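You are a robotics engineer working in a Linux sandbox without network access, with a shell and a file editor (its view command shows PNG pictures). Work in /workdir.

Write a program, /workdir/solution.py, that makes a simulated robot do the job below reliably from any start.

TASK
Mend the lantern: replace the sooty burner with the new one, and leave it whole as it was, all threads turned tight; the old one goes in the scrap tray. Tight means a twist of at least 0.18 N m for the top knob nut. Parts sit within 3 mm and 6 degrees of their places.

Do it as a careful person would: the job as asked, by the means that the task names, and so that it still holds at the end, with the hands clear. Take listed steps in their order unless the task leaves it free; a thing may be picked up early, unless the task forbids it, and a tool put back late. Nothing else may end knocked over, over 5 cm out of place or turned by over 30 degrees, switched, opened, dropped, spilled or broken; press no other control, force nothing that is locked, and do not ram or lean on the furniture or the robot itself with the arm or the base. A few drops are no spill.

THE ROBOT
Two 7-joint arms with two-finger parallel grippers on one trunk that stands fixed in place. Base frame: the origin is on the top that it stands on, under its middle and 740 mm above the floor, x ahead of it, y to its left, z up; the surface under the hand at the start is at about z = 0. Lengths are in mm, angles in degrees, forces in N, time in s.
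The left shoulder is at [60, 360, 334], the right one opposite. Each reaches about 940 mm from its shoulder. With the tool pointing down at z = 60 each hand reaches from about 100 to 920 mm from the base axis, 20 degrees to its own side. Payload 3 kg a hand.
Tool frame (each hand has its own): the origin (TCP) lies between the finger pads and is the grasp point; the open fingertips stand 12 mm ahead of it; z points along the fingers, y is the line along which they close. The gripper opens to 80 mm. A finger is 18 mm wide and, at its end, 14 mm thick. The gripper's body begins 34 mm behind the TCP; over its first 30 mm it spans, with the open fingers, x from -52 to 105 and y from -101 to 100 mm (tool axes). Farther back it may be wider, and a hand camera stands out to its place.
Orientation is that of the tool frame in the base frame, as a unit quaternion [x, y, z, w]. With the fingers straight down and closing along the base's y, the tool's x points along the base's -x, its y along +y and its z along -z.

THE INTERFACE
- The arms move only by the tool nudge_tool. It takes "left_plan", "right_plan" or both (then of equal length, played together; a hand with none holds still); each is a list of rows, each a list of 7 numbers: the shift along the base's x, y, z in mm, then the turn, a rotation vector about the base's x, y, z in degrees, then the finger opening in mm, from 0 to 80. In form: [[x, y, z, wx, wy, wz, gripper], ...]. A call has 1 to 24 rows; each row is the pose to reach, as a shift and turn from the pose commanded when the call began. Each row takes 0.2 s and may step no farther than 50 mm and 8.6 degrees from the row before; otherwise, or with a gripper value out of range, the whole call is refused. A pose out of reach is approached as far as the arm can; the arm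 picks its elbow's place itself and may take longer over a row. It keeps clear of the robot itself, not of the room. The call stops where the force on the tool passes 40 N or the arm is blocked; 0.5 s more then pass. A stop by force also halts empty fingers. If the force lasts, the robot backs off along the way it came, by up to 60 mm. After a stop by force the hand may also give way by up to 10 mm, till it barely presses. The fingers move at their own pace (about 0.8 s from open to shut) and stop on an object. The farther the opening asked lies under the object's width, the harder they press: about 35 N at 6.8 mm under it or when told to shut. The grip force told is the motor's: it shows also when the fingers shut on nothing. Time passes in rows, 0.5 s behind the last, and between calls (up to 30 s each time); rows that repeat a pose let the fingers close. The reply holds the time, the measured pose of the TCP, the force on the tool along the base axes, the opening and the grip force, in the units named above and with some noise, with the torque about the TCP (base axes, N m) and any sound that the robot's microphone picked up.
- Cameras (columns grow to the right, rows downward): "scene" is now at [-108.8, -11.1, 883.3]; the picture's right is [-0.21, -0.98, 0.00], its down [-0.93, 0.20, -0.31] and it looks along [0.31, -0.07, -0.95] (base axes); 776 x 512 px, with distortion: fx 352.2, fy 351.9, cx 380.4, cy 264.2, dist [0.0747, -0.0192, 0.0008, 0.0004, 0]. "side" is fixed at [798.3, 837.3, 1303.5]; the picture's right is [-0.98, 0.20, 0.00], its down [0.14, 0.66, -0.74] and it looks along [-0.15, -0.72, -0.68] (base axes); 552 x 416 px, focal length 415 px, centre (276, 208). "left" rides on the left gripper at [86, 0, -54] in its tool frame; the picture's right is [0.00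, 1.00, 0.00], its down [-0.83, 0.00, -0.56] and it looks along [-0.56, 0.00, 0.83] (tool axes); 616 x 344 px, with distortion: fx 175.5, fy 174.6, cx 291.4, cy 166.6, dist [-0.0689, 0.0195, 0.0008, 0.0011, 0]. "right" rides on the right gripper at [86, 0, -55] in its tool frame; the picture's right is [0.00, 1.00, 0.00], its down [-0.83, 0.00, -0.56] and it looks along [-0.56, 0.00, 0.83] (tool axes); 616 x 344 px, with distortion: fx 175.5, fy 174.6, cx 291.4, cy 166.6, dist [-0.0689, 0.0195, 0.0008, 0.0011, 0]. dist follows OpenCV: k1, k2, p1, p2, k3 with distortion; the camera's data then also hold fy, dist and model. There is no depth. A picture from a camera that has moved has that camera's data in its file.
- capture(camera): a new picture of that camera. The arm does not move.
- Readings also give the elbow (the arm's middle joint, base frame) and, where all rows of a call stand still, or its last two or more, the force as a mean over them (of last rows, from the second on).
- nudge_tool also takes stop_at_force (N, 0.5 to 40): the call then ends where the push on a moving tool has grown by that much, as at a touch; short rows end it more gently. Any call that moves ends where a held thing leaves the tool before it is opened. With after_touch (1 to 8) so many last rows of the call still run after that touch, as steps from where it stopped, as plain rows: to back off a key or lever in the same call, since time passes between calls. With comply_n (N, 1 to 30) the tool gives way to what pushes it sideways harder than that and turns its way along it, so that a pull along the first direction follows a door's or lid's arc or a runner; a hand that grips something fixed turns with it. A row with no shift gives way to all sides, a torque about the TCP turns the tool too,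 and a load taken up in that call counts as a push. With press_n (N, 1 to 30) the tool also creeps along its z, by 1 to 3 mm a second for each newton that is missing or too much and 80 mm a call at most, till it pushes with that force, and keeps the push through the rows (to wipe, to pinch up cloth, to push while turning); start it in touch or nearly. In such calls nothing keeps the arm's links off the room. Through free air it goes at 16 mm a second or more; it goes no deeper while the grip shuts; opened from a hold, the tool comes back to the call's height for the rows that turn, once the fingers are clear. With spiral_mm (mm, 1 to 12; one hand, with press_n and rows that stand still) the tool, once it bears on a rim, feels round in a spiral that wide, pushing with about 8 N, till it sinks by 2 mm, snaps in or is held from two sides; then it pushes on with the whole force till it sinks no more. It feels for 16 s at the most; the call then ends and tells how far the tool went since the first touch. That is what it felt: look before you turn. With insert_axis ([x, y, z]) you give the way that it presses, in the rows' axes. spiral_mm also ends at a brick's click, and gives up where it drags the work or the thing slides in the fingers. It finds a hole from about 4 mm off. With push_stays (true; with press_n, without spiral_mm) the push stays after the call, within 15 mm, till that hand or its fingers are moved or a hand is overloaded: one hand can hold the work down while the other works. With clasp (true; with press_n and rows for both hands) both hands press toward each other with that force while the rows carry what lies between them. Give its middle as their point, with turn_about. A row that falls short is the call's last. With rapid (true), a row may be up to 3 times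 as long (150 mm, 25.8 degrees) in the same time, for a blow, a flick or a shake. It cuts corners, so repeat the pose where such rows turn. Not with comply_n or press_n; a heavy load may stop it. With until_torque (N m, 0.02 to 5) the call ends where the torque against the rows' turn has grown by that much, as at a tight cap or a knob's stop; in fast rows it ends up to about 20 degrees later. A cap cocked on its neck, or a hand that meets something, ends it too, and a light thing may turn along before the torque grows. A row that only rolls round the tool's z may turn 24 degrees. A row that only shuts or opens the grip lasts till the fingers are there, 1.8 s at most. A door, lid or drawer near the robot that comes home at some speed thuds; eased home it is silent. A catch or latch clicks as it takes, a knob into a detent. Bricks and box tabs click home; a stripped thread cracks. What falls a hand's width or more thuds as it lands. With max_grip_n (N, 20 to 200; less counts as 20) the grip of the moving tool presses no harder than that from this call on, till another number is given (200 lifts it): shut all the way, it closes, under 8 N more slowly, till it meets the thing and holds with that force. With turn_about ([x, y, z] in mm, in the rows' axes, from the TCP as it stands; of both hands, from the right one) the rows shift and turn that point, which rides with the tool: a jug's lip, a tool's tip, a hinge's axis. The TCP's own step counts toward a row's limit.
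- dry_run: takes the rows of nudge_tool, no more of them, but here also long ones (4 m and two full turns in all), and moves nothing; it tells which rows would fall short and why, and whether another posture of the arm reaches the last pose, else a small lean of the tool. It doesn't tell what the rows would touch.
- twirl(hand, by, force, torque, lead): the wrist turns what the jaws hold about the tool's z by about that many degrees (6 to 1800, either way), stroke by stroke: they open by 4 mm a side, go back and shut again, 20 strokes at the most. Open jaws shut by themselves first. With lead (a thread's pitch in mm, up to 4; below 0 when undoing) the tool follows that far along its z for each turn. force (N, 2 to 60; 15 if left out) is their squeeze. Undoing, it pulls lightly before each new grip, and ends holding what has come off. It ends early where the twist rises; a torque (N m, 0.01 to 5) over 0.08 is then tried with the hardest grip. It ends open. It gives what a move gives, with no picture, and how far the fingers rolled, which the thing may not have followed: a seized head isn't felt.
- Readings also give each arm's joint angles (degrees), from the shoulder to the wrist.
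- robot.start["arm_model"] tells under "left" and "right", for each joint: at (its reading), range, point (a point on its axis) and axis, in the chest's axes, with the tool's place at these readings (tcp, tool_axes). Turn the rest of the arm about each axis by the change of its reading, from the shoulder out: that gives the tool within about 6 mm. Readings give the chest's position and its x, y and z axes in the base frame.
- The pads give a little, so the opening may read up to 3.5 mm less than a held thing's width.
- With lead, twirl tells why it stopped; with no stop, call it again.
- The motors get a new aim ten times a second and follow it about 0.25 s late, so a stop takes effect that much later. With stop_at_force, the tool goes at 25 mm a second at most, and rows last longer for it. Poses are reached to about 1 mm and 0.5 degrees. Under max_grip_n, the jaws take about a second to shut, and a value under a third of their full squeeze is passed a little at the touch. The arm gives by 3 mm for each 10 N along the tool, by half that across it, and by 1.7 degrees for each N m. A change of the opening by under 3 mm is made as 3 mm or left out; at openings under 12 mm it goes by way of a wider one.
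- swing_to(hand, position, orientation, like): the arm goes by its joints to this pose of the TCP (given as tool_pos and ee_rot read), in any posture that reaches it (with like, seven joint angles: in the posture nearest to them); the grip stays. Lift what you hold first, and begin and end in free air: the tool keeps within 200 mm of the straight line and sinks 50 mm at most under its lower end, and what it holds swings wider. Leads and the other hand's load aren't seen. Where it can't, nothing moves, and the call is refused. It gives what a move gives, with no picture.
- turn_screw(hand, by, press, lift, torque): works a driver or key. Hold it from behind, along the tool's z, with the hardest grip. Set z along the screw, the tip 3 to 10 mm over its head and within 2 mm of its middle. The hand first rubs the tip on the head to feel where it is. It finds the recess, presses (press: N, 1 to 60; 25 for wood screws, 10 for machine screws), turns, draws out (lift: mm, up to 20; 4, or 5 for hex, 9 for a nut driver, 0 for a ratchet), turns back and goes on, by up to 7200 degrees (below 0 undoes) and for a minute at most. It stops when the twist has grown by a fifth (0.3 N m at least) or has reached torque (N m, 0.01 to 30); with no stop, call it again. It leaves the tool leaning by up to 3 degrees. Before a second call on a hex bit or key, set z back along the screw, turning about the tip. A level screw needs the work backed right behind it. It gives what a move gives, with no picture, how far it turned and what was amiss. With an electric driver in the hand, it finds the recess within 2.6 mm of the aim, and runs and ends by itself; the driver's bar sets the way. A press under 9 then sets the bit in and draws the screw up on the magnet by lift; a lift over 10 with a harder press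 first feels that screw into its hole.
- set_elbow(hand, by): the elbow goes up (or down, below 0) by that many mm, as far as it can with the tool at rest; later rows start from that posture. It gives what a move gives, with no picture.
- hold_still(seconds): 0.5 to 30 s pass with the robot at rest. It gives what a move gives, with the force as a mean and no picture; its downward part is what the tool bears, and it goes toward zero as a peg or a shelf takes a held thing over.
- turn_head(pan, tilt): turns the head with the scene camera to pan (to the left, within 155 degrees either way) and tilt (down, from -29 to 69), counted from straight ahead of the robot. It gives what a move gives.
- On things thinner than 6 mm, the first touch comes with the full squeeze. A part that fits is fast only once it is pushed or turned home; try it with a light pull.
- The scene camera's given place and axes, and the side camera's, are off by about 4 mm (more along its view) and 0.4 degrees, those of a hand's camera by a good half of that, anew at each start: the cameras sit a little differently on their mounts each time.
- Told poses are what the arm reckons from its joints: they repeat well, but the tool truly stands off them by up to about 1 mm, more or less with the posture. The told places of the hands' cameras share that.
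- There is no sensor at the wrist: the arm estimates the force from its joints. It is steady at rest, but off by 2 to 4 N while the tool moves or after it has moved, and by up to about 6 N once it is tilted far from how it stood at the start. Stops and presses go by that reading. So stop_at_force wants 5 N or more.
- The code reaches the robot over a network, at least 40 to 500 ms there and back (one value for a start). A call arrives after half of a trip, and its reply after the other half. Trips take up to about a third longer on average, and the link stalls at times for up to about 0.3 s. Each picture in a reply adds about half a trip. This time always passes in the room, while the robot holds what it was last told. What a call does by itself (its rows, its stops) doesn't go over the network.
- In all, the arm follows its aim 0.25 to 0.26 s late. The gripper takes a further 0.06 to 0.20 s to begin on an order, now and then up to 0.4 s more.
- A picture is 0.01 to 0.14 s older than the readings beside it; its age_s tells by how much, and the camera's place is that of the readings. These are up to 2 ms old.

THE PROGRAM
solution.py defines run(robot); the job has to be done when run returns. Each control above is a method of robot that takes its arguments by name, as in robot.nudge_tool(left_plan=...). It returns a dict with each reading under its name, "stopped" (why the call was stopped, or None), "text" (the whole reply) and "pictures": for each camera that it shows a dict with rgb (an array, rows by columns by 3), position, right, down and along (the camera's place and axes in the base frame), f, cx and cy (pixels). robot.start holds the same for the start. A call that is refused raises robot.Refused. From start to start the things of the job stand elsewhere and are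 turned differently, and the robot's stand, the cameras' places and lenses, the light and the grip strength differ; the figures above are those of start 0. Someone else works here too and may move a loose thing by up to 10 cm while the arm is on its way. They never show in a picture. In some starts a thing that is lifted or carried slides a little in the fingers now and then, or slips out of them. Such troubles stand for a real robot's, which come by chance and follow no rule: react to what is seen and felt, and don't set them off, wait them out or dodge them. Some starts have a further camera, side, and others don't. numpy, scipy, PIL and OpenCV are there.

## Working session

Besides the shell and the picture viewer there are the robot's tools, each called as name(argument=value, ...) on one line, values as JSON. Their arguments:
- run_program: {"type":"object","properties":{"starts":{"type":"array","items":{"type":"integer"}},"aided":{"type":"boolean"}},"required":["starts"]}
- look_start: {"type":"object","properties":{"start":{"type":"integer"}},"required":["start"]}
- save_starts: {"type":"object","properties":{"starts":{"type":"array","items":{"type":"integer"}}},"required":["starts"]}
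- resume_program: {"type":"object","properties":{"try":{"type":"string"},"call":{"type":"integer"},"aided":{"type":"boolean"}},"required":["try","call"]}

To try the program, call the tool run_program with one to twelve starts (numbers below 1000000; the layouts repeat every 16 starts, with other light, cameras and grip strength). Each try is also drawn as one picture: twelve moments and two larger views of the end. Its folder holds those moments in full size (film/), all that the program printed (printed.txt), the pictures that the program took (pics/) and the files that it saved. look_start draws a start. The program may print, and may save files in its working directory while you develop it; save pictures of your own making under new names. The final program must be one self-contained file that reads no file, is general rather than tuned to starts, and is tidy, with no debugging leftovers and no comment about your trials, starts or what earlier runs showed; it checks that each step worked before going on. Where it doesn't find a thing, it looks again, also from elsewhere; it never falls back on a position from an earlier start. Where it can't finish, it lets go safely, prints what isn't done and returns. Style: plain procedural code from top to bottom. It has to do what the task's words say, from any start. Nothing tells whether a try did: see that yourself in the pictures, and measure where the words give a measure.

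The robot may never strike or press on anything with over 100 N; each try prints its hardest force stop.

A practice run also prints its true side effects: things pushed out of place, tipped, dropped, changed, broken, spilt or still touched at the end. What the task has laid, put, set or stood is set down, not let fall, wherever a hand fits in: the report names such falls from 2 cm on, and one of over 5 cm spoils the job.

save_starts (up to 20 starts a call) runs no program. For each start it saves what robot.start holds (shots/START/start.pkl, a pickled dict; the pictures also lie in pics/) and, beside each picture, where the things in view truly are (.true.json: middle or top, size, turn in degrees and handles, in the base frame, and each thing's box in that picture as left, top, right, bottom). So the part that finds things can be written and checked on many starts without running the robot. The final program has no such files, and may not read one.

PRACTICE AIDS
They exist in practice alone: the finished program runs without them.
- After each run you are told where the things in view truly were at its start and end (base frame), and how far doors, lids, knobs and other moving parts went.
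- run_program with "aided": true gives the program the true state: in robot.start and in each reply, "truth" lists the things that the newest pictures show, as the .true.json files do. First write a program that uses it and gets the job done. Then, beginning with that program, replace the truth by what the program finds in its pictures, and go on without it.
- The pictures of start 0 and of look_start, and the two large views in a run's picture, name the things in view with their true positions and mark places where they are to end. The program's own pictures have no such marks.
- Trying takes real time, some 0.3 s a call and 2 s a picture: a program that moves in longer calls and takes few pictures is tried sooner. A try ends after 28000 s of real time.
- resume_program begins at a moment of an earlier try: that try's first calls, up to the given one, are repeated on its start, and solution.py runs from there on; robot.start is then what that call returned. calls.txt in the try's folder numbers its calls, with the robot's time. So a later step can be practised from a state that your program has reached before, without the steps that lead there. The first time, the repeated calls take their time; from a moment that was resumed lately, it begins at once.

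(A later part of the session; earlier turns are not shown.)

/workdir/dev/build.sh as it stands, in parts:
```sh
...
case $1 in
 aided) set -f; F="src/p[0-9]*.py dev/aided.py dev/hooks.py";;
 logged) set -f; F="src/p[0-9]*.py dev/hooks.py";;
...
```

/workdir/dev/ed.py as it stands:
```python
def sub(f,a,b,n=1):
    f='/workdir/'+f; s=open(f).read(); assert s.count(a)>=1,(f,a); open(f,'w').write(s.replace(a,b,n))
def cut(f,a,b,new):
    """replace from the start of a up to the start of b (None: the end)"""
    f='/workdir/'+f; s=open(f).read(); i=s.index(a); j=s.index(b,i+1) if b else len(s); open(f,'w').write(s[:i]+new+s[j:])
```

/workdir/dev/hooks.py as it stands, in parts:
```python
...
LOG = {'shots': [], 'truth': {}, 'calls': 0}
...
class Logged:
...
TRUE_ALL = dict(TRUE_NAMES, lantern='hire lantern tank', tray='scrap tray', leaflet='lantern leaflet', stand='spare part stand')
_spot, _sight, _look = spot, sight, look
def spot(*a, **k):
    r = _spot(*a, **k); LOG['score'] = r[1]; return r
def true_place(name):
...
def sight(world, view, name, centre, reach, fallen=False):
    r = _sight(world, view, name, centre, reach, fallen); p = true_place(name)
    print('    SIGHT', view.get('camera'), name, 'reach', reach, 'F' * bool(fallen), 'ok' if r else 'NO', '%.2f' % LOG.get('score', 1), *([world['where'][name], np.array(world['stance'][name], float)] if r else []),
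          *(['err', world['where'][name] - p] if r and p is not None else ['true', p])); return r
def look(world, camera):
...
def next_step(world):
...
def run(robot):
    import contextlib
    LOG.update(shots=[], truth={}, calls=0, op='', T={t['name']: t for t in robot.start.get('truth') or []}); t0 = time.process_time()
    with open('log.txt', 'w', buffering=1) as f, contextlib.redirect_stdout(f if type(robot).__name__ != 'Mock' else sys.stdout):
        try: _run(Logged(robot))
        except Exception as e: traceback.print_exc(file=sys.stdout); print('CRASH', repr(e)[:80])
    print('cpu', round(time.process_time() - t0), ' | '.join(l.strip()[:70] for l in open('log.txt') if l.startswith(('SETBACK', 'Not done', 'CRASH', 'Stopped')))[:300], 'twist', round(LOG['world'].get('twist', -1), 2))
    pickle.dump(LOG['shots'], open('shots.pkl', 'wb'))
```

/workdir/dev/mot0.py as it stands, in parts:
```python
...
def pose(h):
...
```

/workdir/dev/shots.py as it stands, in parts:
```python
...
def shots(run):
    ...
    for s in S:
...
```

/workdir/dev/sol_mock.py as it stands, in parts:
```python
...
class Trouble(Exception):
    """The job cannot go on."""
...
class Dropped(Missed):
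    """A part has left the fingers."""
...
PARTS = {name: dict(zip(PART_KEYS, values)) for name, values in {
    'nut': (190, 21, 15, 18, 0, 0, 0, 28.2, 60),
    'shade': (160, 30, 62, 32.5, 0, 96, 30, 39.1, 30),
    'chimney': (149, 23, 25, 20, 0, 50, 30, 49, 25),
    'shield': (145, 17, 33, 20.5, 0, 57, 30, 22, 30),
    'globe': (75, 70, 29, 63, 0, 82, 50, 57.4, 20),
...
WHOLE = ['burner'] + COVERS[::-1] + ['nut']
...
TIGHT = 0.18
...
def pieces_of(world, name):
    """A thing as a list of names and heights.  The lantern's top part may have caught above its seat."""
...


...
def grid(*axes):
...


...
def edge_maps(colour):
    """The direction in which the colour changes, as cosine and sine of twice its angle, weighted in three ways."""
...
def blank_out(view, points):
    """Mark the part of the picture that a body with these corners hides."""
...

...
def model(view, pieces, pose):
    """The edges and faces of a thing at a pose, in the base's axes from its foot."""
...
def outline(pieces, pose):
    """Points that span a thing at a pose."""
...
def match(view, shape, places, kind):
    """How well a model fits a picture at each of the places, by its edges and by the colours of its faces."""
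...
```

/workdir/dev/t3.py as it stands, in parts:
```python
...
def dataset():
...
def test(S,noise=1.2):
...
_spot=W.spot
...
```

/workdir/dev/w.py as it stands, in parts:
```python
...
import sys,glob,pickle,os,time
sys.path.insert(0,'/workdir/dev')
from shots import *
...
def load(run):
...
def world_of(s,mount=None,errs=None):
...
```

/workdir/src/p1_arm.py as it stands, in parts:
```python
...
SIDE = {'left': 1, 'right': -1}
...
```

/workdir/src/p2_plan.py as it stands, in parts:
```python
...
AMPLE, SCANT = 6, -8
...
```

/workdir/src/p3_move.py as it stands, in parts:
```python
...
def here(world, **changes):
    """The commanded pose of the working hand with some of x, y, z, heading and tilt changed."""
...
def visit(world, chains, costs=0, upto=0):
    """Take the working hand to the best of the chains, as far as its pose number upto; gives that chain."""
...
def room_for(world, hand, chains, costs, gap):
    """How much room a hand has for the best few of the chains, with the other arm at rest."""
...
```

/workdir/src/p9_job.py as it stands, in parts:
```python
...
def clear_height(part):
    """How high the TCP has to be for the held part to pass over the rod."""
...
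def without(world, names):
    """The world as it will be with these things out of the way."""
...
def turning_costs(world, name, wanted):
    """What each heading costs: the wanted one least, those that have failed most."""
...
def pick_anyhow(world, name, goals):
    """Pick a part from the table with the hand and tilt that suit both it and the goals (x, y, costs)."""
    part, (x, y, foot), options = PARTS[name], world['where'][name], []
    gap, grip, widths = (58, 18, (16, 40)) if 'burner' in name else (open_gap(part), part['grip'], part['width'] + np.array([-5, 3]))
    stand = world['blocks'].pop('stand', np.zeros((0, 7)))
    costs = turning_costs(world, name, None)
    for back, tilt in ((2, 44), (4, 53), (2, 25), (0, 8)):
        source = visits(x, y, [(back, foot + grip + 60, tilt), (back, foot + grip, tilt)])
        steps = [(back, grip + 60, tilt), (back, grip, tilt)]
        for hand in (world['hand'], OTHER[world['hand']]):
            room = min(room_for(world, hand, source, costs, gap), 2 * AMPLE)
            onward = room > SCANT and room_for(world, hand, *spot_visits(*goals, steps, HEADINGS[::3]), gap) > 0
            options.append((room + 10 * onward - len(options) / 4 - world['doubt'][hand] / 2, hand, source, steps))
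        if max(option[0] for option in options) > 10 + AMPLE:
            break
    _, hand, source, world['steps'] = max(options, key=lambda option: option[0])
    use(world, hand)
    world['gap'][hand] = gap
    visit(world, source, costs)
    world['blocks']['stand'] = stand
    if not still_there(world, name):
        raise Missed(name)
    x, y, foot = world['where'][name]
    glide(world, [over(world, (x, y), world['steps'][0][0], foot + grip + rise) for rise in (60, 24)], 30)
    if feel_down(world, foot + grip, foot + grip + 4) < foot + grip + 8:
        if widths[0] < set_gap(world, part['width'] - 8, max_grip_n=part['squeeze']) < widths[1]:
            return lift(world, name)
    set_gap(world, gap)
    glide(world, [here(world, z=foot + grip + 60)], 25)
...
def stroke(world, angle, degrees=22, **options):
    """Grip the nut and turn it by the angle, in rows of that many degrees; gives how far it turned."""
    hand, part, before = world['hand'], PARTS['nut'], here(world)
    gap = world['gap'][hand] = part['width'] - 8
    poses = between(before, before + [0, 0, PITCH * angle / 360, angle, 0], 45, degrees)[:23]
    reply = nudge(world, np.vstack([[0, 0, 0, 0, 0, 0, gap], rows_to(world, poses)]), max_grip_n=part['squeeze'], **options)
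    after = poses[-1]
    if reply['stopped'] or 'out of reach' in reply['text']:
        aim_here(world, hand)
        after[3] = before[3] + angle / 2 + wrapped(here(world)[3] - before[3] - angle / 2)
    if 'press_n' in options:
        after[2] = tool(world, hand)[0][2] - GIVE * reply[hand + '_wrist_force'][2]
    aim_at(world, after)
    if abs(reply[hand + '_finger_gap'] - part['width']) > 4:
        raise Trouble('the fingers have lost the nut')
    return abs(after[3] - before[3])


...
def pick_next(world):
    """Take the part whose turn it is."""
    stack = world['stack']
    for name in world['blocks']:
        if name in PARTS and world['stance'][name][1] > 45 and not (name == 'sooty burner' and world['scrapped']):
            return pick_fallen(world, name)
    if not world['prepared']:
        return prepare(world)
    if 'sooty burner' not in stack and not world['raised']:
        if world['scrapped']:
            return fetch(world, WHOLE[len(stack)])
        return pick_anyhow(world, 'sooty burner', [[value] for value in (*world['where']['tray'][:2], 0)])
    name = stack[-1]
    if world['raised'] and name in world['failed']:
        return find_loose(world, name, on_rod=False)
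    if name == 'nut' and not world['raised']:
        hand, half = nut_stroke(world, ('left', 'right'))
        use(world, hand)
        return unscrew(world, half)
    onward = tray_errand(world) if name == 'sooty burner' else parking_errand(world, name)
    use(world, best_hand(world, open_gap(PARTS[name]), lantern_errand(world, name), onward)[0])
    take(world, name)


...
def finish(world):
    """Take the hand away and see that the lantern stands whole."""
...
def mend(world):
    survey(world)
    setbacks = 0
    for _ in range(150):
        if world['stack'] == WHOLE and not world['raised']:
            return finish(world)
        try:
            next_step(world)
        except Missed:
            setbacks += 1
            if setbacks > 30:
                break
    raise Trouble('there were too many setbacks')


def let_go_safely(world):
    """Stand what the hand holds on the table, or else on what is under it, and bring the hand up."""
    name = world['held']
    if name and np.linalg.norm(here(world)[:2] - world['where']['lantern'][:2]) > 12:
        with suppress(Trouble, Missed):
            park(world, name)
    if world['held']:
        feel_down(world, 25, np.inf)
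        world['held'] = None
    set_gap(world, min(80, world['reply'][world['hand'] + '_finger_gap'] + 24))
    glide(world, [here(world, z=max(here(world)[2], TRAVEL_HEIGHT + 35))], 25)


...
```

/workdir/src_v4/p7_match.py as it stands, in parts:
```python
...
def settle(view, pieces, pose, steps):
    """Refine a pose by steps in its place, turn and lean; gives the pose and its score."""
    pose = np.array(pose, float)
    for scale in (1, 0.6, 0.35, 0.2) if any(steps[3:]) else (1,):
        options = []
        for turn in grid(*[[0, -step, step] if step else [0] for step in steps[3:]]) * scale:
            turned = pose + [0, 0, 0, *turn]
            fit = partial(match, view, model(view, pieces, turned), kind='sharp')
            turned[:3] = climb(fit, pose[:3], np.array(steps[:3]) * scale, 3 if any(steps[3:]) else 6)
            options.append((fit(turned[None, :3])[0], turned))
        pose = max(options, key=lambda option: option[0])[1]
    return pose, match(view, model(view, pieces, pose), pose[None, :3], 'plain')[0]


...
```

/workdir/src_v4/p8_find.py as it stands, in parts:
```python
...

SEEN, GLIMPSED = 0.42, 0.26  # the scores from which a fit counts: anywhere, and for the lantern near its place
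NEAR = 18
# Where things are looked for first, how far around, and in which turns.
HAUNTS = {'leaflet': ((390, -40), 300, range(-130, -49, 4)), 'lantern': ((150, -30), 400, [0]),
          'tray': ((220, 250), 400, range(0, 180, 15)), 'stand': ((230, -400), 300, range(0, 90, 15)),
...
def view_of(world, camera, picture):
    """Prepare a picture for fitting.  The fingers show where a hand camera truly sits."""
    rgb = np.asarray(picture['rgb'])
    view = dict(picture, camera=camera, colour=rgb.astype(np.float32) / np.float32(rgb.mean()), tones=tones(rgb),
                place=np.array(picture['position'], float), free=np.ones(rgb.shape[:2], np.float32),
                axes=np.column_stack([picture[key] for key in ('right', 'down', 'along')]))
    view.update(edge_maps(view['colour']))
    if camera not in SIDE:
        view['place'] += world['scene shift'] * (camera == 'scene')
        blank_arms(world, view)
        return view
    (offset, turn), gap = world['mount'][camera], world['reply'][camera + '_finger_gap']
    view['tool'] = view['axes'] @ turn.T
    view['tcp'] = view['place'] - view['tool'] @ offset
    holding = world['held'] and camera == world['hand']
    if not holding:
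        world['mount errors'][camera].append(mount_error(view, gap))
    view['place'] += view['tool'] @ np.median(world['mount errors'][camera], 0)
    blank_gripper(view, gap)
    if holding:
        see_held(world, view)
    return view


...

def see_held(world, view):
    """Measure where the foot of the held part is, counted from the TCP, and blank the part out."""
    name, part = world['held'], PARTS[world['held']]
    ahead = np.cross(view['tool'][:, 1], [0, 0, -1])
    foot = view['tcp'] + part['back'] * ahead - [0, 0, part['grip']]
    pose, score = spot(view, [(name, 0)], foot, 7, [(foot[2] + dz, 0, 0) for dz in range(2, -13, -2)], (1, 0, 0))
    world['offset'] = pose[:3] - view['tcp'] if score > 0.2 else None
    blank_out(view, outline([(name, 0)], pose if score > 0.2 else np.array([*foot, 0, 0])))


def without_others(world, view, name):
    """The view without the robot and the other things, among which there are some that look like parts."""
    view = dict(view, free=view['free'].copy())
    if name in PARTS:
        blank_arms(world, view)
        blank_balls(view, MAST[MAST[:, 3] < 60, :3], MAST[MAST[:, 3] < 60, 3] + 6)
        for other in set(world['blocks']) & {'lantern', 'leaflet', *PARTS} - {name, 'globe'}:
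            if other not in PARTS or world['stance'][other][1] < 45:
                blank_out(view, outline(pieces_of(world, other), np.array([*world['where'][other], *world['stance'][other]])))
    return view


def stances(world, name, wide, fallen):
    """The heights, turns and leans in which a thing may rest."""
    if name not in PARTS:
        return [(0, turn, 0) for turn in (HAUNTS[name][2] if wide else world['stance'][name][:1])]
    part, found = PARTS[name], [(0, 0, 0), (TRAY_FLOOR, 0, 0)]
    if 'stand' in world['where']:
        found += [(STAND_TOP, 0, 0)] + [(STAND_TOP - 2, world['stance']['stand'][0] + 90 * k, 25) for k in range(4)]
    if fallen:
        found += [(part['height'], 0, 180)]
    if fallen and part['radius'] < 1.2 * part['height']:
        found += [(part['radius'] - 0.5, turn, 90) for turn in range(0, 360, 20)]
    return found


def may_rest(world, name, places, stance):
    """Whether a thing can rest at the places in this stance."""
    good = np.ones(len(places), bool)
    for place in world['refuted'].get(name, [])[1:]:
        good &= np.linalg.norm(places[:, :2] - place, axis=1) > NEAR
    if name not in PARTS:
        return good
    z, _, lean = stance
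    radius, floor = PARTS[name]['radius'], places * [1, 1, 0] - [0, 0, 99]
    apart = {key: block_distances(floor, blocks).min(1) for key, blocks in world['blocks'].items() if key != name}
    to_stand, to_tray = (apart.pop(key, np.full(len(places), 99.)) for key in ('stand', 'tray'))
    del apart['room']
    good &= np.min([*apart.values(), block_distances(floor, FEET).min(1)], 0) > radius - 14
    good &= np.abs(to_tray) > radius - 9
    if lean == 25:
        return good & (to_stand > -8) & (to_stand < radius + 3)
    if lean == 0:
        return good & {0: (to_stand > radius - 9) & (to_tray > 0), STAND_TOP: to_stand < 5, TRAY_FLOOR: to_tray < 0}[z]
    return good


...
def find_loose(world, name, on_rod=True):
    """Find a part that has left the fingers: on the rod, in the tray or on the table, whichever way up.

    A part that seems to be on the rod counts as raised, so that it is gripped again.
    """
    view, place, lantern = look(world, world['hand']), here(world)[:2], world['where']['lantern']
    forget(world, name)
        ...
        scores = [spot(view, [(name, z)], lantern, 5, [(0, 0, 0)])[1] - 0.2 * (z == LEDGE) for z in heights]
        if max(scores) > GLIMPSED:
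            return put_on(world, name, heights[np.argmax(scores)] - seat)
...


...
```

```bash
cd /workdir; python3 - <<'E'
import sys; sys.path.insert(0,'dev')
from ed import *
sub('src/p8_find.py',"""    view.update(edge_maps(view['colour']))
""","""    view.update(edge_maps(view['colour']), cx=picture['cx'] - PIXEL_CENTRE[0], cy=picture['cy'] - PIXEL_CENTRE[1])
""")
sub('src/p8_find.py',"""NEAR = 18
""","""NEAR = 18
PIXEL_CENTRE = 0.9, 0.55  # the told picture coordinates of the first pixel's middle
""")
cut('src/p8_find.py',"def see_held(","def without_others(",'''def see_held(world, view):
    """Measure where the foot of the held part is, counted from the TCP, and blank the part out.

    The part is most likely where it was gripped, or straight under that place.
    """
    name, part, across = world['held'], PARTS[world['held']], view['tool'][:, 1]
    ahead = np.cross(across, [0, 0, -1])
    foot = view['tcp'] + part['back'] * ahead - [0, 0, part['grip']]
    shifts = grid(np.arange(-5, 5.1, 0.5), np.arange(-1.5, 1.6, 0.5), np.arange(-13, 3.1, 0.5))
    places, shape = foot + shifts @ [ahead, across, [0, 0, 1]], model(view, [(name, 0)], np.array([*foot, 0, 0]))
    odds = 1 / (1 + shifts ** 2 @ [PRI[0], PRI[1], 0] + np.minimum(PRI[2] * shifts[:, 2] ** 2, PRI[3]))
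    best = places[(match(view, shape, places, 'sharp') * odds).argmax()]
    seen = match(view, shape, best[None], 'plain')[0] > 0.2
    world['offset'] = best - view['tcp'] if seen else None
    blank_out(view, outline([(name, 0)], np.array([*(best if seen else foot), 0, 0])))


''')
sub('src/p8_find.py',"NEAR = 18\n","NEAR = 18\nPRI = [0.02, 0.04, 0.02, 0.1]\n")
E
rm /tmp/mount_*.pkl /tmp/held.pkl; cd dev; cat > t5.py <<'E'
from t3 import *
S=dataset()
for P in ([0,0,0,0],[0.02,0.04,0.02,0.1],[0.05,0.08,0.03,0.15]):
    W.PRI[:]=P; print(P); test(S)
E
time python3 t5.py
```

```text
[0, 0, 0, 0]
mantle   n28 held [0.1 0.1]±[0.6 0.4] max 1.2 | lant [ 0.4 -0.1]±[1.  0.7] max 2.1 | both [ 0.3 -0.2]±[0.9 0.6] max 2.1 z -0.4±1.0 max 2.8 sc 0.46 0.00
shield   n32 held [0.2 0.2]±[0.7 0.4] max 1.6 | lant [ 0.7 -0.3]±[1.1 0.7] max 2.9 | both [ 0.5 -0.5]±[0.9 0.6] max 3.1 z 0.3±1.0 max 2.7 sc 0.40 0.00
chimney  n32 held [0.6 0.2]±[0.9 0.6] max 2.3 | lant [ 0.6 -0.5]±[1.2 0.8] max 3.1 | both [-0.  -0.7]±[1.2 1.1] max 3.5 z -0.1±0.9 max 2.1 sc 0.52 0.00
shade    n32 held [-0.1  0.1]±[0.6 0.5] max 1.5 | lant [-0.3  0. ]±[1.2 0.9] max 2.3 | both [-0.2 -0. ]±[0.9 0.8] max 2.2 z -0.4±0.5 max 1.6 sc 0.31 0.00
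nut      n32 held [0.6 0. ]±[0.9 0.4] max 2.6 | lant [-0.3 -0.1]±[0.7 0.5] max 1.6 | both [-0.9 -0.2]±[1.2 0.6] max 4.0 z 0.3±0.8 max 2.1 sc 0.64 0.00
burner   n 6 held [-0.4  0.2]±[0.4 0.7] max 1.3 | lant [-0.1 -0.3]±[2.  0.9] max 4.8 | both [ 0.3 -0.5]±[1.8 0.9] max 3.9 z -0.2±0.9 max 1.3 sc 0.26 0.00
globe    n 6 held [-0.4  0.1]±[0.4 0.3] max 0.9 | lant [-0.1 -0.8]±[1.2 0.7] max 2.5 | both [ 0.3 -0.9]±[0.9 0.4] max 1.9 z -0.4±0.7 max 1.4 sc 0.31 0.00
[0.02, 0.04, 0.02, 0.1]
mantle   n28 held [0.1 0.1]±[0.6 0.4] max 1.7 | lant [ 0.4 -0.1]±[1.  0.7] max 2.1 | both [ 0.3 -0.2]±[0.9 0.6] max 2.1 z -0.3±0.5 max 1.7 sc 0.46 0.00
shield   n32 held [0.3 0.1]±[0.7 0.4] max 1.5 | lant [ 0.7 -0.3]±[1.1 0.7] max 2.9 | both [ 0.4 -0.4]±[0.9 0.6] max 2.4 z 0.5±0.7 max 2.2 sc 0.39 0.00
chimney  n32 held [0.3 0.1]±[0.9 0.5] max 1.6 | lant [ 0.5 -0.6]±[1.2 0.7] max 2.7 | both [ 0.2 -0.7]±[1.1 1. ] max 2.7 z -0.4±0.7 max 1.7 sc 0.52 0.00
shade    n32 held [-0.   0.1]±[0.6 0.4] max 1.5 | lant [-0.3  0. ]±[1.1 0.8] max 2.3 | both [-0.3 -0. ]±[0.9 0.9] max 2.2 z -0.4±0.5 max 1.6 sc 0.31 0.00
nut      n32 held [0.3 0.1]±[0.5 0.4] max 1.6 | lant [-0.3 -0.1]±[0.7 0.5] max 1.6 | both [-0.7 -0.2]±[1.  0.6] max 3.1 z 0.0±0.7 max 1.7 sc 0.64 0.00
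burner   n 6 held [-0.4  0.2]±[0.4 0.7] max 1.3 | lant [-0.1 -0.4]±[2.  0.9] max 4.8 | both [ 0.3 -0.6]±[1.8 0.7] max 3.9 z -0.2±0.4 max 0.9 sc 0.25 0.00
globe    n 6 held [-0.3 -0. ]±[0.3 0.4] max 0.8 | lant [-0.1 -0.8]±[1.2 0.6] max 2.5 | both [ 0.2 -0.8]±[1.  0.4] max 1.9 z -0.4±0.5 max 1.4 sc 0.31 0.00
[0.05, 0.08, 0.03, 0.15]
mantle   n28 held [0.1 0.1]±[0.6 0.4] max 1.7 | lant [ 0.4 -0.1]±[1.  0.7] max 2.1 | both [ 0.2 -0.2]±[0.9 0.6] max 2.0 z -0.3±0.4 max 1.7 sc 0.46 0.00
shield   n32 held [0.3 0.1]±[0.7 0.4] max 1.5 | lant [ 0.7 -0.3]±[1.1 0.7] max 2.9 | both [ 0.4 -0.4]±[0.9 0.6] max 2.4 z 0.5±0.7 max 2.2 sc 0.39 0.00
chimney  n32 held [0.3 0.1]±[0.8 0.5] max 1.6 | lant [ 0.5 -0.6]±[1.2 0.7] max 2.7 | both [ 0.3 -0.6]±[1.1 0.9] max 2.7 z -0.5±0.6 max 1.7 sc 0.52 0.00
shade    n32 held [-0.1  0. ]±[0.5 0.4] max 1.5 | lant [-0.3  0. ]±[1.2 0.8] max 2.3 | both [-0.2 -0. ]±[1.  0.8] max 2.2 z -0.5±0.6 max 2.1 sc 0.31 0.00
nut      n32 held [0.3 0.1]±[0.6 0.4] max 1.6 | lant [-0.3 -0.1]±[0.7 0.5] max 1.6 | both [-0.6 -0.2]±[1.  0.6] max 3.1 z 0.0±0.7 max 1.7 sc 0.64 0.00
burner   n 6 held [-0.3  0.2]±[0.4 0.7] max 1.3 | lant [-0.2 -0.4]±[1.9 1. ] max 4.8 | both [ 0.1 -0.6]±[1.7 0.7] max 3.9 z -0.3±0.4 max 0.9 sc 0.25 0.00
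globe    n 6 held [-0.3 -0. ]±[0.3 0.4] max 0.8 | lant [-0.1 -0.8]±[1.2 0.6] max 2.5 | both [ 0.2 -0.8]±[1.  0.4] max 1.9 z -0.4±0.5 max 1.4 sc 0.31 0.00
real	1m22.893s
user	1m17.142s
sys	0m3.943s
```

```bash
cd /workdir; python3 - <<'E'
import sys; sys.path.insert(0,'dev')
from ed import *
sub('src/p8_find.py',"PRI = [0.02, 0.04, 0.02, 0.1]\n","")
sub('src/p8_find.py',"[PRI[0], PRI[1], 0] + np.minimum(PRI[2] * shifts[:, 2] ** 2, PRI[3]))","[0.02, 0.04, 0] + np.minimum(0.02 * shifts[:, 2] ** 2, 0.1))")
E
cd dev; cat > t6.py <<'E'
from t3 import *
S=dataset(); F=collections.defaultdict(list); rng=np.random.default_rng(1)
for s in S:
    n=s['held']; w=world_of(s); v=view_of(w,s['camera'],s['picture']); L=true_place(s,'lantern'); ahead=np.cross(v['tool'][:,1],[0,0,-1]); P=pieces_of(w,'lantern')
    if n in('burner','globe'):
        sh=model(v,P,np.array([*L,0,0])); d=np.arange(-8,8.1,1); pl=L+d[:,None]*ahead
        a=match(v,sh,pl,'sharp'); b=match(v,sh,pl,'broad')
        print(n,s['run'][4:],'S',' '.join('%2.0f'%x for x in a/a.max()*99),' B',' '.join('%2.0f'%x for x in b/b.max()*99))
    if s['run']>'028' or rng.random()<.3:
        F[n].append([spot(v,P,L,NEAR,[(0,0,0)])[1],max(spot(v,P,L[:2]+r*np.array([np.cos(a),np.sin(a)]),NEAR,[(0,0,0)])[1] for r,a in zip(rng.uniform(45,100,6),rng.uniform(0,7,6)))])
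for n,v in F.items(): v=np.array(v); print(n,'true min %.2f'%v[:,0].min(),'false',np.sort(v[:,1])[-4:].round(2).tolist())
E
python3 t6.py
```

```text
burner start0 S 58 66 70 71 72 72 77 85 95 99 93 80 71 66 64 64 58  B 76 82 89 95 99 86 90 94 96 98 96 99 93 77 74 71 68
globe start0 S 54 62 66 69 74 81 90 97 99 98 94 86 79 73 67 62 55  B 68 74 79 82 86 91 92 97 99 99 97 89 83 74 63 58 54
burner start1 S 58 71 79 78 72 72 82 93 99 97 86 73 67 66 66 63 55  B 63 69 85 89 97 99 90 93 95 94 91 86 82 68 65 61 58
globe start1 S 45 48 57 66 72 77 82 88 97 99 94 90 92 93 93 90 86  B 40 45 53 57 61 75 83 98 96 98 99 95 96 95 89 85 81
burner start10 S 63 73 78 76 78 83 90 94 96 98 99 96 84 75 72 71 68  B 66 71 75 79 83 93 95 95 98 99 88 74 71 69 65 62 58
globe start10 S 44 49 60 70 76 79 84 90 96 99 97 91 86 85 83 75 66  B 61 66 72 74 84 92 98 98 99 91 81 81 74 72 64 56 51
burner start13 S 73 81 83 77 76 86 93 97 99 94 88 83 75 68 63 53 51  B 83 67 71 88 89 92 93 94 94 99 95 92 87 82 77 70 56
globe start13 S 59 61 64 66 71 81 92 99 96 90 82 75 68 60 53 45 38  B 68 71 76 81 89 90 95 99 92 92 88 85 78 68 62 52 46
burner start15 S 50 53 63 74 84 90 95 97 99 99 97 95 90 82 76 71 67  B 62 67 73 80 88 94 98 99 99 99 98 97 93 89 84 75 69
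globe start15 S 35 43 54 62 66 69 79 91 98 99 93 87 83 80 75 68 61  B 37 43 52 58 73 83 93 92 97 99 98 91 85 78 68 60 55
burner start2 S 51 56 69 77 82 85 88 93 99 99 95 89 85 80 76 73 69  B 66 71 78 85 90 94 96 99 99 81 80 62 76 74 69 76 72
globe start2 S 53 62 70 79 91 97 99 99 99 98 93 92 90 88 80 69 58  B 58 65 74 83 93 99 99 89 86 84 78 80 74 64 60 49 47
shield true min 0.39 false [0.06, 0.06, 0.07, 0.07]
chimney true min 0.54 false [0.1, 0.11, 0.12, 0.13]
shade true min 0.31 false [0.09, 0.09, 0.11, 0.11]
nut true min 0.64 false [0.11, 0.11, 0.12, 0.14]
mantle true min 0.49 false [0.06, 0.07, 0.08, 0.09]
burner true min 0.26 false [0.07, 0.07, 0.08, 0.08]
globe true min 0.31 false [0.04, 0.06, 0.06, 0.12]
```

```bash
cd /workdir; cat > dev/t7.py <<'E'
# replay every empty-handed NEAR look of logged runs
from w import *
import w as W, collections
SC=[0]; _spot=W.spot
def sp(*a,**k):
    r=_spot(*a,**k); SC[0]=r[1]; return r
W.spot=sp
D=collections.defaultdict(list)
for run in sorted(r.split('/')[-1] for p in sys.argv[1:] for r in glob.glob('../runs/%s_*'%p) if os.path.exists(r+'/shots.pkl')):
    for s in load(run):
        op=s['label'].split(' ',1)
        if s['camera'] not in SIDE or s['held'] or op[0] not in('take','park','unscrew','finish'): continue
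        n='lantern' if op[0] in('unscrew','finish') or op[1] in s['stack'] else op[1]
        p=true_place(s,n)
        if p is None or n not in s['where'] or np.linalg.norm(p[:2]-s['where'][n][:2])>10: continue
        if 'stance' not in s: s['where']={k:v for k,v in s['where'].items() if k in('lantern',n)}
        w=world_of(s); keep=W.mount_error; W.mount_error=lambda v,g:np.median(s['errs'][s['camera']],0); v=view_of(w,s['camera'],s['picture']); W.mount_error=keep
        ok=sight(w,v,n,w['where'][n],NEAR); D[(s['stack'][-1]+' on ' if n=='lantern' else '')+n].append([np.linalg.norm((w['where'][n]-p)[:2]) if ok else 99,SC[0]])
for n,v in D.items(): v=np.array(v); print('%-24s n%2d err 50/90/max'%(n,len(v)),np.percentile(v[:,0],[50,90,100]),'min score %.2f'%v[:,1].min())
E
cd dev; python3 t7.py 029 030 > /tmp/a.txt; cd ..; python3 - <<'E'
import sys; sys.path.insert(0,'dev')
from ed import *
sub('src/p7_match.py','''    pose = np.array(pose, float)
    for scale in''','''    pose = np.array(pose, float)
    places = pose[:3] + grid(np.arange(-6, 7), np.arange(-6, 7), [0]) * steps[:3]
    pose[:3] = places[match(view, model(view, pieces, pose), places, 'sharp').argmax()]
    for scale in''')
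E
cd dev; python3 t7.py 029 030 > /tmp/b.txt; paste /tmp/a.txt <(cut -c29- /tmp/b.txt); python3 t3.py
```

```text
burner                   n20 err 50/90/max [0.6 1.  1.3] min score 0.71	 err 50/90/max [0.6 1.  1.3] min score 0.71
nut on lantern           n20 err 50/90/max [0.6 1.2 1.3] min score 0.68	 err 50/90/max [0.6 1.2 1.4] min score 0.68
nut                      n20 err 50/90/max [0.8 1.3 2.9] min score 0.63	 err 50/90/max [0.8 1.7 2.9] min score 0.65
shade on lantern         n14 err 50/90/max [0.7 1.5 1.5] min score 0.73	 err 50/90/max [0.7 1.5 1.5] min score 0.73
shade                    n20 err 50/90/max [0.6 0.9 1.7] min score 0.90	 err 50/90/max [0.6 1.  1.7] min score 0.90
chimney on lantern       n14 err 50/90/max [1.1 2.4 2.9] min score 0.53	 err 50/90/max [1.1 2.2 3. ] min score 0.52
chimney                  n20 err 50/90/max [0.8 1.2 1.4] min score 0.53	 err 50/90/max [0.8 1.2 1.4] min score 0.53
shield on lantern        n14 err 50/90/max [1.2 2.5 2.9] min score 0.51	 err 50/90/max [1.3 2.5 2.9] min score 0.51
shield                   n20 err 50/90/max [0.6 1.  1.1] min score 0.66	 err 50/90/max [0.6 1.  1.2] min score 0.66
globe on lantern         n15 err 50/90/max [0.9 1.5 1.8] min score 0.50	 err 50/90/max [0.8 1.5 1.8] min score 0.50
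globe                    n20 err 50/90/max [0.7 1.2 1.2] min score 0.56	 err 50/90/max [0.7 1.2 1.2] min score 0.56
mantle on lantern        n15 err 50/90/max [0.6 1.6 1.7] min score 0.54	 err 50/90/max [0.6 1.6 1.7] min score 0.54
mantle                   n20 err 50/90/max [0.6 0.9 1.2] min score 0.84	 err 50/90/max [0.6 0.9 1.2] min score 0.84
sooty burner on lantern  n14 err 50/90/max [0.6 1.7 1.9] min score 0.69	 err 50/90/max [0.6 1.7 1.9] min score 0.69
168
mantle   n28 held [0.1 0.1]±[0.6 0.4] max 1.7 | lant [ 0.4 -0.1]±[1.  0.7] max 2.1 | both [ 0.3 -0.2]±[0.9 0.6] max 2.1 z -0.3±0.5 max 1.7 sc 0.46 0.00
shield   n32 held [0.3 0.1]±[0.7 0.4] max 1.5 | lant [ 0.9 -0.3]±[1.2 0.7] max 3.3 | both [ 0.6 -0.4]±[1.  0.6] max 3.4 z 0.5±0.7 max 2.2 sc 0.40 0.00
chimney  n32 held [0.3 0.1]±[0.9 0.5] max 1.6 | lant [ 0.5 -0.6]±[1.2 0.8] max 2.7 | both [ 0.2 -0.7]±[1.1 1. ] max 2.7 z -0.4±0.7 max 1.7 sc 0.53 0.00
shade    n32 held [-0.   0.1]±[0.6 0.4] max 1.5 | lant [-0.3 -0. ]±[1.2 0.8] max 2.5 | both [-0.3 -0.1]±[0.9 0.9] max 2.3 z -0.4±0.5 max 1.6 sc 0.31 0.00
nut      n32 held [0.3 0.1]±[0.5 0.4] max 1.6 | lant [-0.3 -0.1]±[0.7 0.5] max 1.6 | both [-0.7 -0.2]±[1.  0.6] max 3.1 z 0.0±0.7 max 1.7 sc 0.64 0.00
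burner   n 6 held [-0.4  0.2]±[0.4 0.7] max 1.3 | lant [-0.1 -0.3]±[1.9 0.9] max 4.8 | both [ 0.2 -0.5]±[1.8 0.9] max 3.9 z -0.2±0.4 max 0.9 sc 0.26 0.00
globe    n 6 held [-0.3 -0. ]±[0.3 0.4] max 0.8 | lant [-0.1 -0.8]±[1.1 0.7] max 2.2 | both [ 0.2 -0.8]±[0.9 0.4] max 1.7 z -0.4±0.5 max 1.4 sc 0.31 0.00
```

```bash
cd /workdir; grep -B6 -A3 "Dropped" runs/029_start13/log.txt | cut -c1-130; grep -h -B3 "stopped in row.*the h" runs/02[2-6]_start*/log.txt runs/02[2-6]_start*/printed.txt 2>/dev/null | cut -c1-130 | sed 's/q\[.*\]  / /' | head -30
```

```text
  #148 t328 nudge r n6 [128.4 128.7 138. ] h-155 t50 g79.5 F[-1  0 -1] Tz-0.12 q[ 15  50  60 114  -4  73  55]  
  #149 t330 nudge r n1 [128.4 128.7 138.1] h-155 t50 g56.8 F[-1  0  0] Tz-0.12 q[ 15  50  60 114  -4  73  55]  
  #150 t332 nudge r n10 [128.1 128.6 241.4] h-155 t50 g51.0 F[-1 -1 -2] Tz-0.28 q[  8  41  70 113   3  82  57]  ['stopped in row 8
  #151 t334 nudge r n1 [128.3 128.5 241.1] h-155 t50 g79.8 F[-1  0 -2] Tz-0.24 q[  8  41  70 113   3  82  57]  
  #152 t335 nudge r n2 [128.4 128.3 277.5] h-155 t50 g79.8 F[ 0  0 -2] Tz-0.29 q[  6  38  73 111   5  86  58]  
> find_loose globe
SETBACK Dropped('globe')
> take globe
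  #155 t338 nudge r n1 [128.3 128.4 278.3] h-155 t50 g79.8 F[ 0  0 -2] Tz-0.28 q[  6  38  73 111   5  86  58]  
    SIGHT right lantern reach 18  ok 0.60 [128.1 127.8   0. ] [0. 0.] err [-0.6 -0.9  0. ]
  #18 t34 nudge r n5 [ 146.  -480.7   30.2] h90 t57 g58.0 F[-1  2 -3] Tz0.02  
  #19 t36 nudge r n1 [ 145.9 -480.4   31. ] h90 t57 g28.0 F[-1  2  3] Tz-0.05  
      TRUTH burner [ 146. -481.   19.] -> [ 145. -483.   19.] tilt 15 yaw 75.0
  #20 t38 nudge r n3 [ 145.4 -480.4   63.5] h90 t57 g12.5 F[-1  2 -2] Tz-0.11  ['stopped in row 3 (
--
  #19 t30 nudge r n5 [ 192.5 -412.1   28.3] h160 t57 g58.0 F[ 2 -2  0] Tz0.00  
  #20 t32 nudge r n1 [ 192.3 -411.3   29.8] h160 t57 g29.0 F[ 0 -1  6] Tz-0.05  
      TRUTH burner [ 193. -412.   18.] -> [ 194. -411.   19.] tilt 17 yaw -144.0
  #21 t33 nudge r n3 [ 192.3 -411.8   62.1] h160 t57 g11.8 F[ 2 -2 -2] Tz-0.15  ['stopped in row 3 
--
  #111 t210 nudge l n2 [ 164.5 -171.1  196.9] h165 t30 g72.8 F[2 0 2] Tz-0.09  
  #112 t211 nudge l n6 [ 164.  -171.1  169. ] h165 t30 g72.8 F[2 0 1] Tz0.03 q[ 15  38  61 117  -8  60  65] {'stop_at_force': 6} 
  #113 t213 nudge l n1 [ 164.  -171.2  169. ] h165 t30 g47.4 F[2 0 1] Tz0.02  
  #114 t215 nudge l n6 [ 164.5 -170.8  246. ] h165 t30 g40.9 F[1 2 4] Tz-0.14  ['stopped in row 6 (
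--
  #18 t30 nudge r n5 [ 195.6 -335.6   31.3] h-165 t57 g58.1 F[-2  1  2] Tz0.37  
  #19 t32 nudge r n1 [ 195.6 -335.7   31.4] h-165 t57 g30.9 F[-2  1  2] Tz0.37  
  #20 t34 nudge r n3 [ 194.6 -335.4   72. ] h-165 t57 g30.9 F[ 2  1 -1] Tz0.18  
  #22 t36 nudge r n17 [ 195.7 -335.3  239.9] h-165 t57 g11.9 F[-1  1 -1] Tz0.36  ['heard: thud', 's
```

```bash
cd /workdir; python3 - <<'E'
import sys; sys.path.insert(0,'dev')
from ed import *
sub('src/p8_find.py',"SEEN, GLIMPSED = 0.42, 0.26  # the scores from which a fit counts: anywhere, and for the lantern near its place",
 "# The scores from which a fit counts: anywhere, for a part on the rod, and for the lantern near its place.\nSEEN, ON_ROD, GLIMPSED = 0.42, 0.26, 0.19")
sub('src/p8_find.py',"if max(scores) > GLIMPSED:","if max(scores) > ON_ROD:")
sub('src/p8_find.py',"""    for place in world['refuted'].get(name, [])[1:]:
        good &= np.linalg.norm(places[:, :2] - place, axis=1) > NEAR
    if name not in PARTS:
        return good
""","""    if name not in PARTS:
        return good
    for place in world['refuted'].get(name, [])[1:]:
        good &= np.linalg.norm(places[:, :2] - place, axis=1) > NEAR
""")
sub('src/p9_job.py',"""    stand = world['blocks'].pop('stand', np.zeros((0, 7)))
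    costs = turning_costs(world, name, None)
""","""    costs, low = turning_costs(world, name, None), without(world, ['stand'])
""")
sub('src/p9_job.py',"room = min(room_for(world, hand, source, costs, gap), 2 * AMPLE)","room = min(room_for(low, hand, source, costs, gap), 2 * AMPLE)")
sub('src/p9_job.py',"""    visit(world, source, costs)
    world['blocks']['stand'] = stand
""","""    stand = world['blocks'].pop('stand', np.zeros((0, 7)))
    try:
        visit(world, source, costs)
    finally:
        world['blocks']['stand'] = stand
""")
sub('src/p9_job.py',"""        raise Trouble('the fingers have lost the nut')
""","""        world['held'] = None
        raise Dropped('nut')
""")
sub('src/p9_job.py',"""    if 'sooty burner' not in stack and not world['raised']:""","""    if 'sooty burner' not in stack and not world['raised'] and stack != WHOLE:""")
sub('src/p9_job.py',"""    setbacks = 0
    for _ in range(150):
        if world['stack'] == WHOLE and not world['raised']:
            return finish(world)
        try:
            next_step(world)
        except Missed:
            setbacks += 1
            if setbacks > 30:
                break
""","""    setbacks = 0
    while setbacks < 30 and world['reply']['time_s'] < 4000:
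        if world['stack'] == WHOLE and world['twist'] >= TIGHT:
            return finish(world)
        try:
            next_step(world)
        except Missed:
            setbacks += 1
""")
E
cat > dev/drops.py <<'E'
# ================================================================ development only: my own drops
DROP = {'rng': None, 'armed': None, 'done': set()}
_lift = lift
def lift(world, name):
    if DROP['rng'] is None: DROP['rng'] = np.random.default_rng(int(abs(world['where']['lantern'][0]) * 1000) + DROP_SEED)
    key = (name, name in world['stack']); DROP['armed'] = None
    if key not in DROP['done'] and DROP['rng'].random() < DROP_P.get(name, DROP_P[None]):
        DROP['done'].add(key); start = here(world)[:3]
        DROP['armed'] = [name, start, (clear_height(PARTS[name]) - start[2] + DROP['rng'].uniform(-10, 90)) if key[1] else DROP['rng'].uniform(40, 260)]
    return _lift(world, name)
_getattr = Logged.__getattr__
def dropping(self, name):
    real = _getattr(self, name)
    def call(**kw):
        world = LOG['world']; a = DROP['armed']
        if not a or world['held'] != a[0] or name not in ('nudge_tool', 'swing_to') or len(kw) > 1 and name == 'nudge_tool': return real(**kw)
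        h = world['hand']; key = h + '_plan'; nud = _getattr(self, 'nudge_tool'); gap = world['gap'][h]; wide = min(80, world['reply'][h + '_finger_gap'] + 9)
        if name == 'nudge_tool':
            rows = np.array(kw[key]); P = np.vstack([a[1], world['aim'][h][0] + rows[:, :3]]); d = np.cumsum(np.linalg.norm(np.diff(P, axis=0), axis=1))
            if d[-1] < a[2]: a[1], a[2] = P[-1], a[2] - d[-1]; return real(**kw)
            k = max(0, (d >= a[2]).argmax() - 1); rows = rows[:k + 3].copy(); rows[k:, 6] = wide
        else: rows = np.array([[0, 0, 0, 0, 0, 0, wide]])
        DROP['armed'] = None; print('DROP', a[0]); nud(**{key: rows.tolist()}); r = nud(**{key: [[0, 0, 0, 0, 0, 0, gap]]}); r['stopped'] = 'left the tool'
        return r
    return call
Logged.__getattr__ = dropping
E
cat >> dev/build.sh <<'E'
E
sed -i 's|^ final)| drops) set -f; F="src/p[0-9]*.py dev/hooks.py dev/drop_cfg.py dev/drops.py";;\n final)|' dev/build.sh
echo "DROP_SEED, DROP_P = 1, {None: 0.45, 'nut': 0.3}" > dev/drop_cfg.py
python3 - <<'E'
import sys; sys.path.insert(0,'/workdir/dev')
from ed import *
sub('dev/hooks.py',"""('SETBACK', 'Not done', 'CRASH', 'Stopped')))[:300]""","""('SETBACK', 'Not done', 'CRASH', 'Stopped', 'The l'))).replace('SETBACK ', '').replace(' arm found no clear way', '')[:330]""")
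sub('dev/hooks.py',"""else ['true', p])); return r""","""else ['true', p]), 'T', (LOG.get('T', {}).get(TRUE_ALL[name]) or {}).get('tilt')); return r""")
sub('dev/hooks.py',"""_spot, _sight, _look = spot, sight, look
""","""_spot, _sight, _look, _settle = spot, sight, look, settle
def settle(*a, **k):
    r = _settle(*a, **k); LOG['score'] = r[1]; return r
""")
E
dev/build.sh drops
```

```text
1888 solution.py
```

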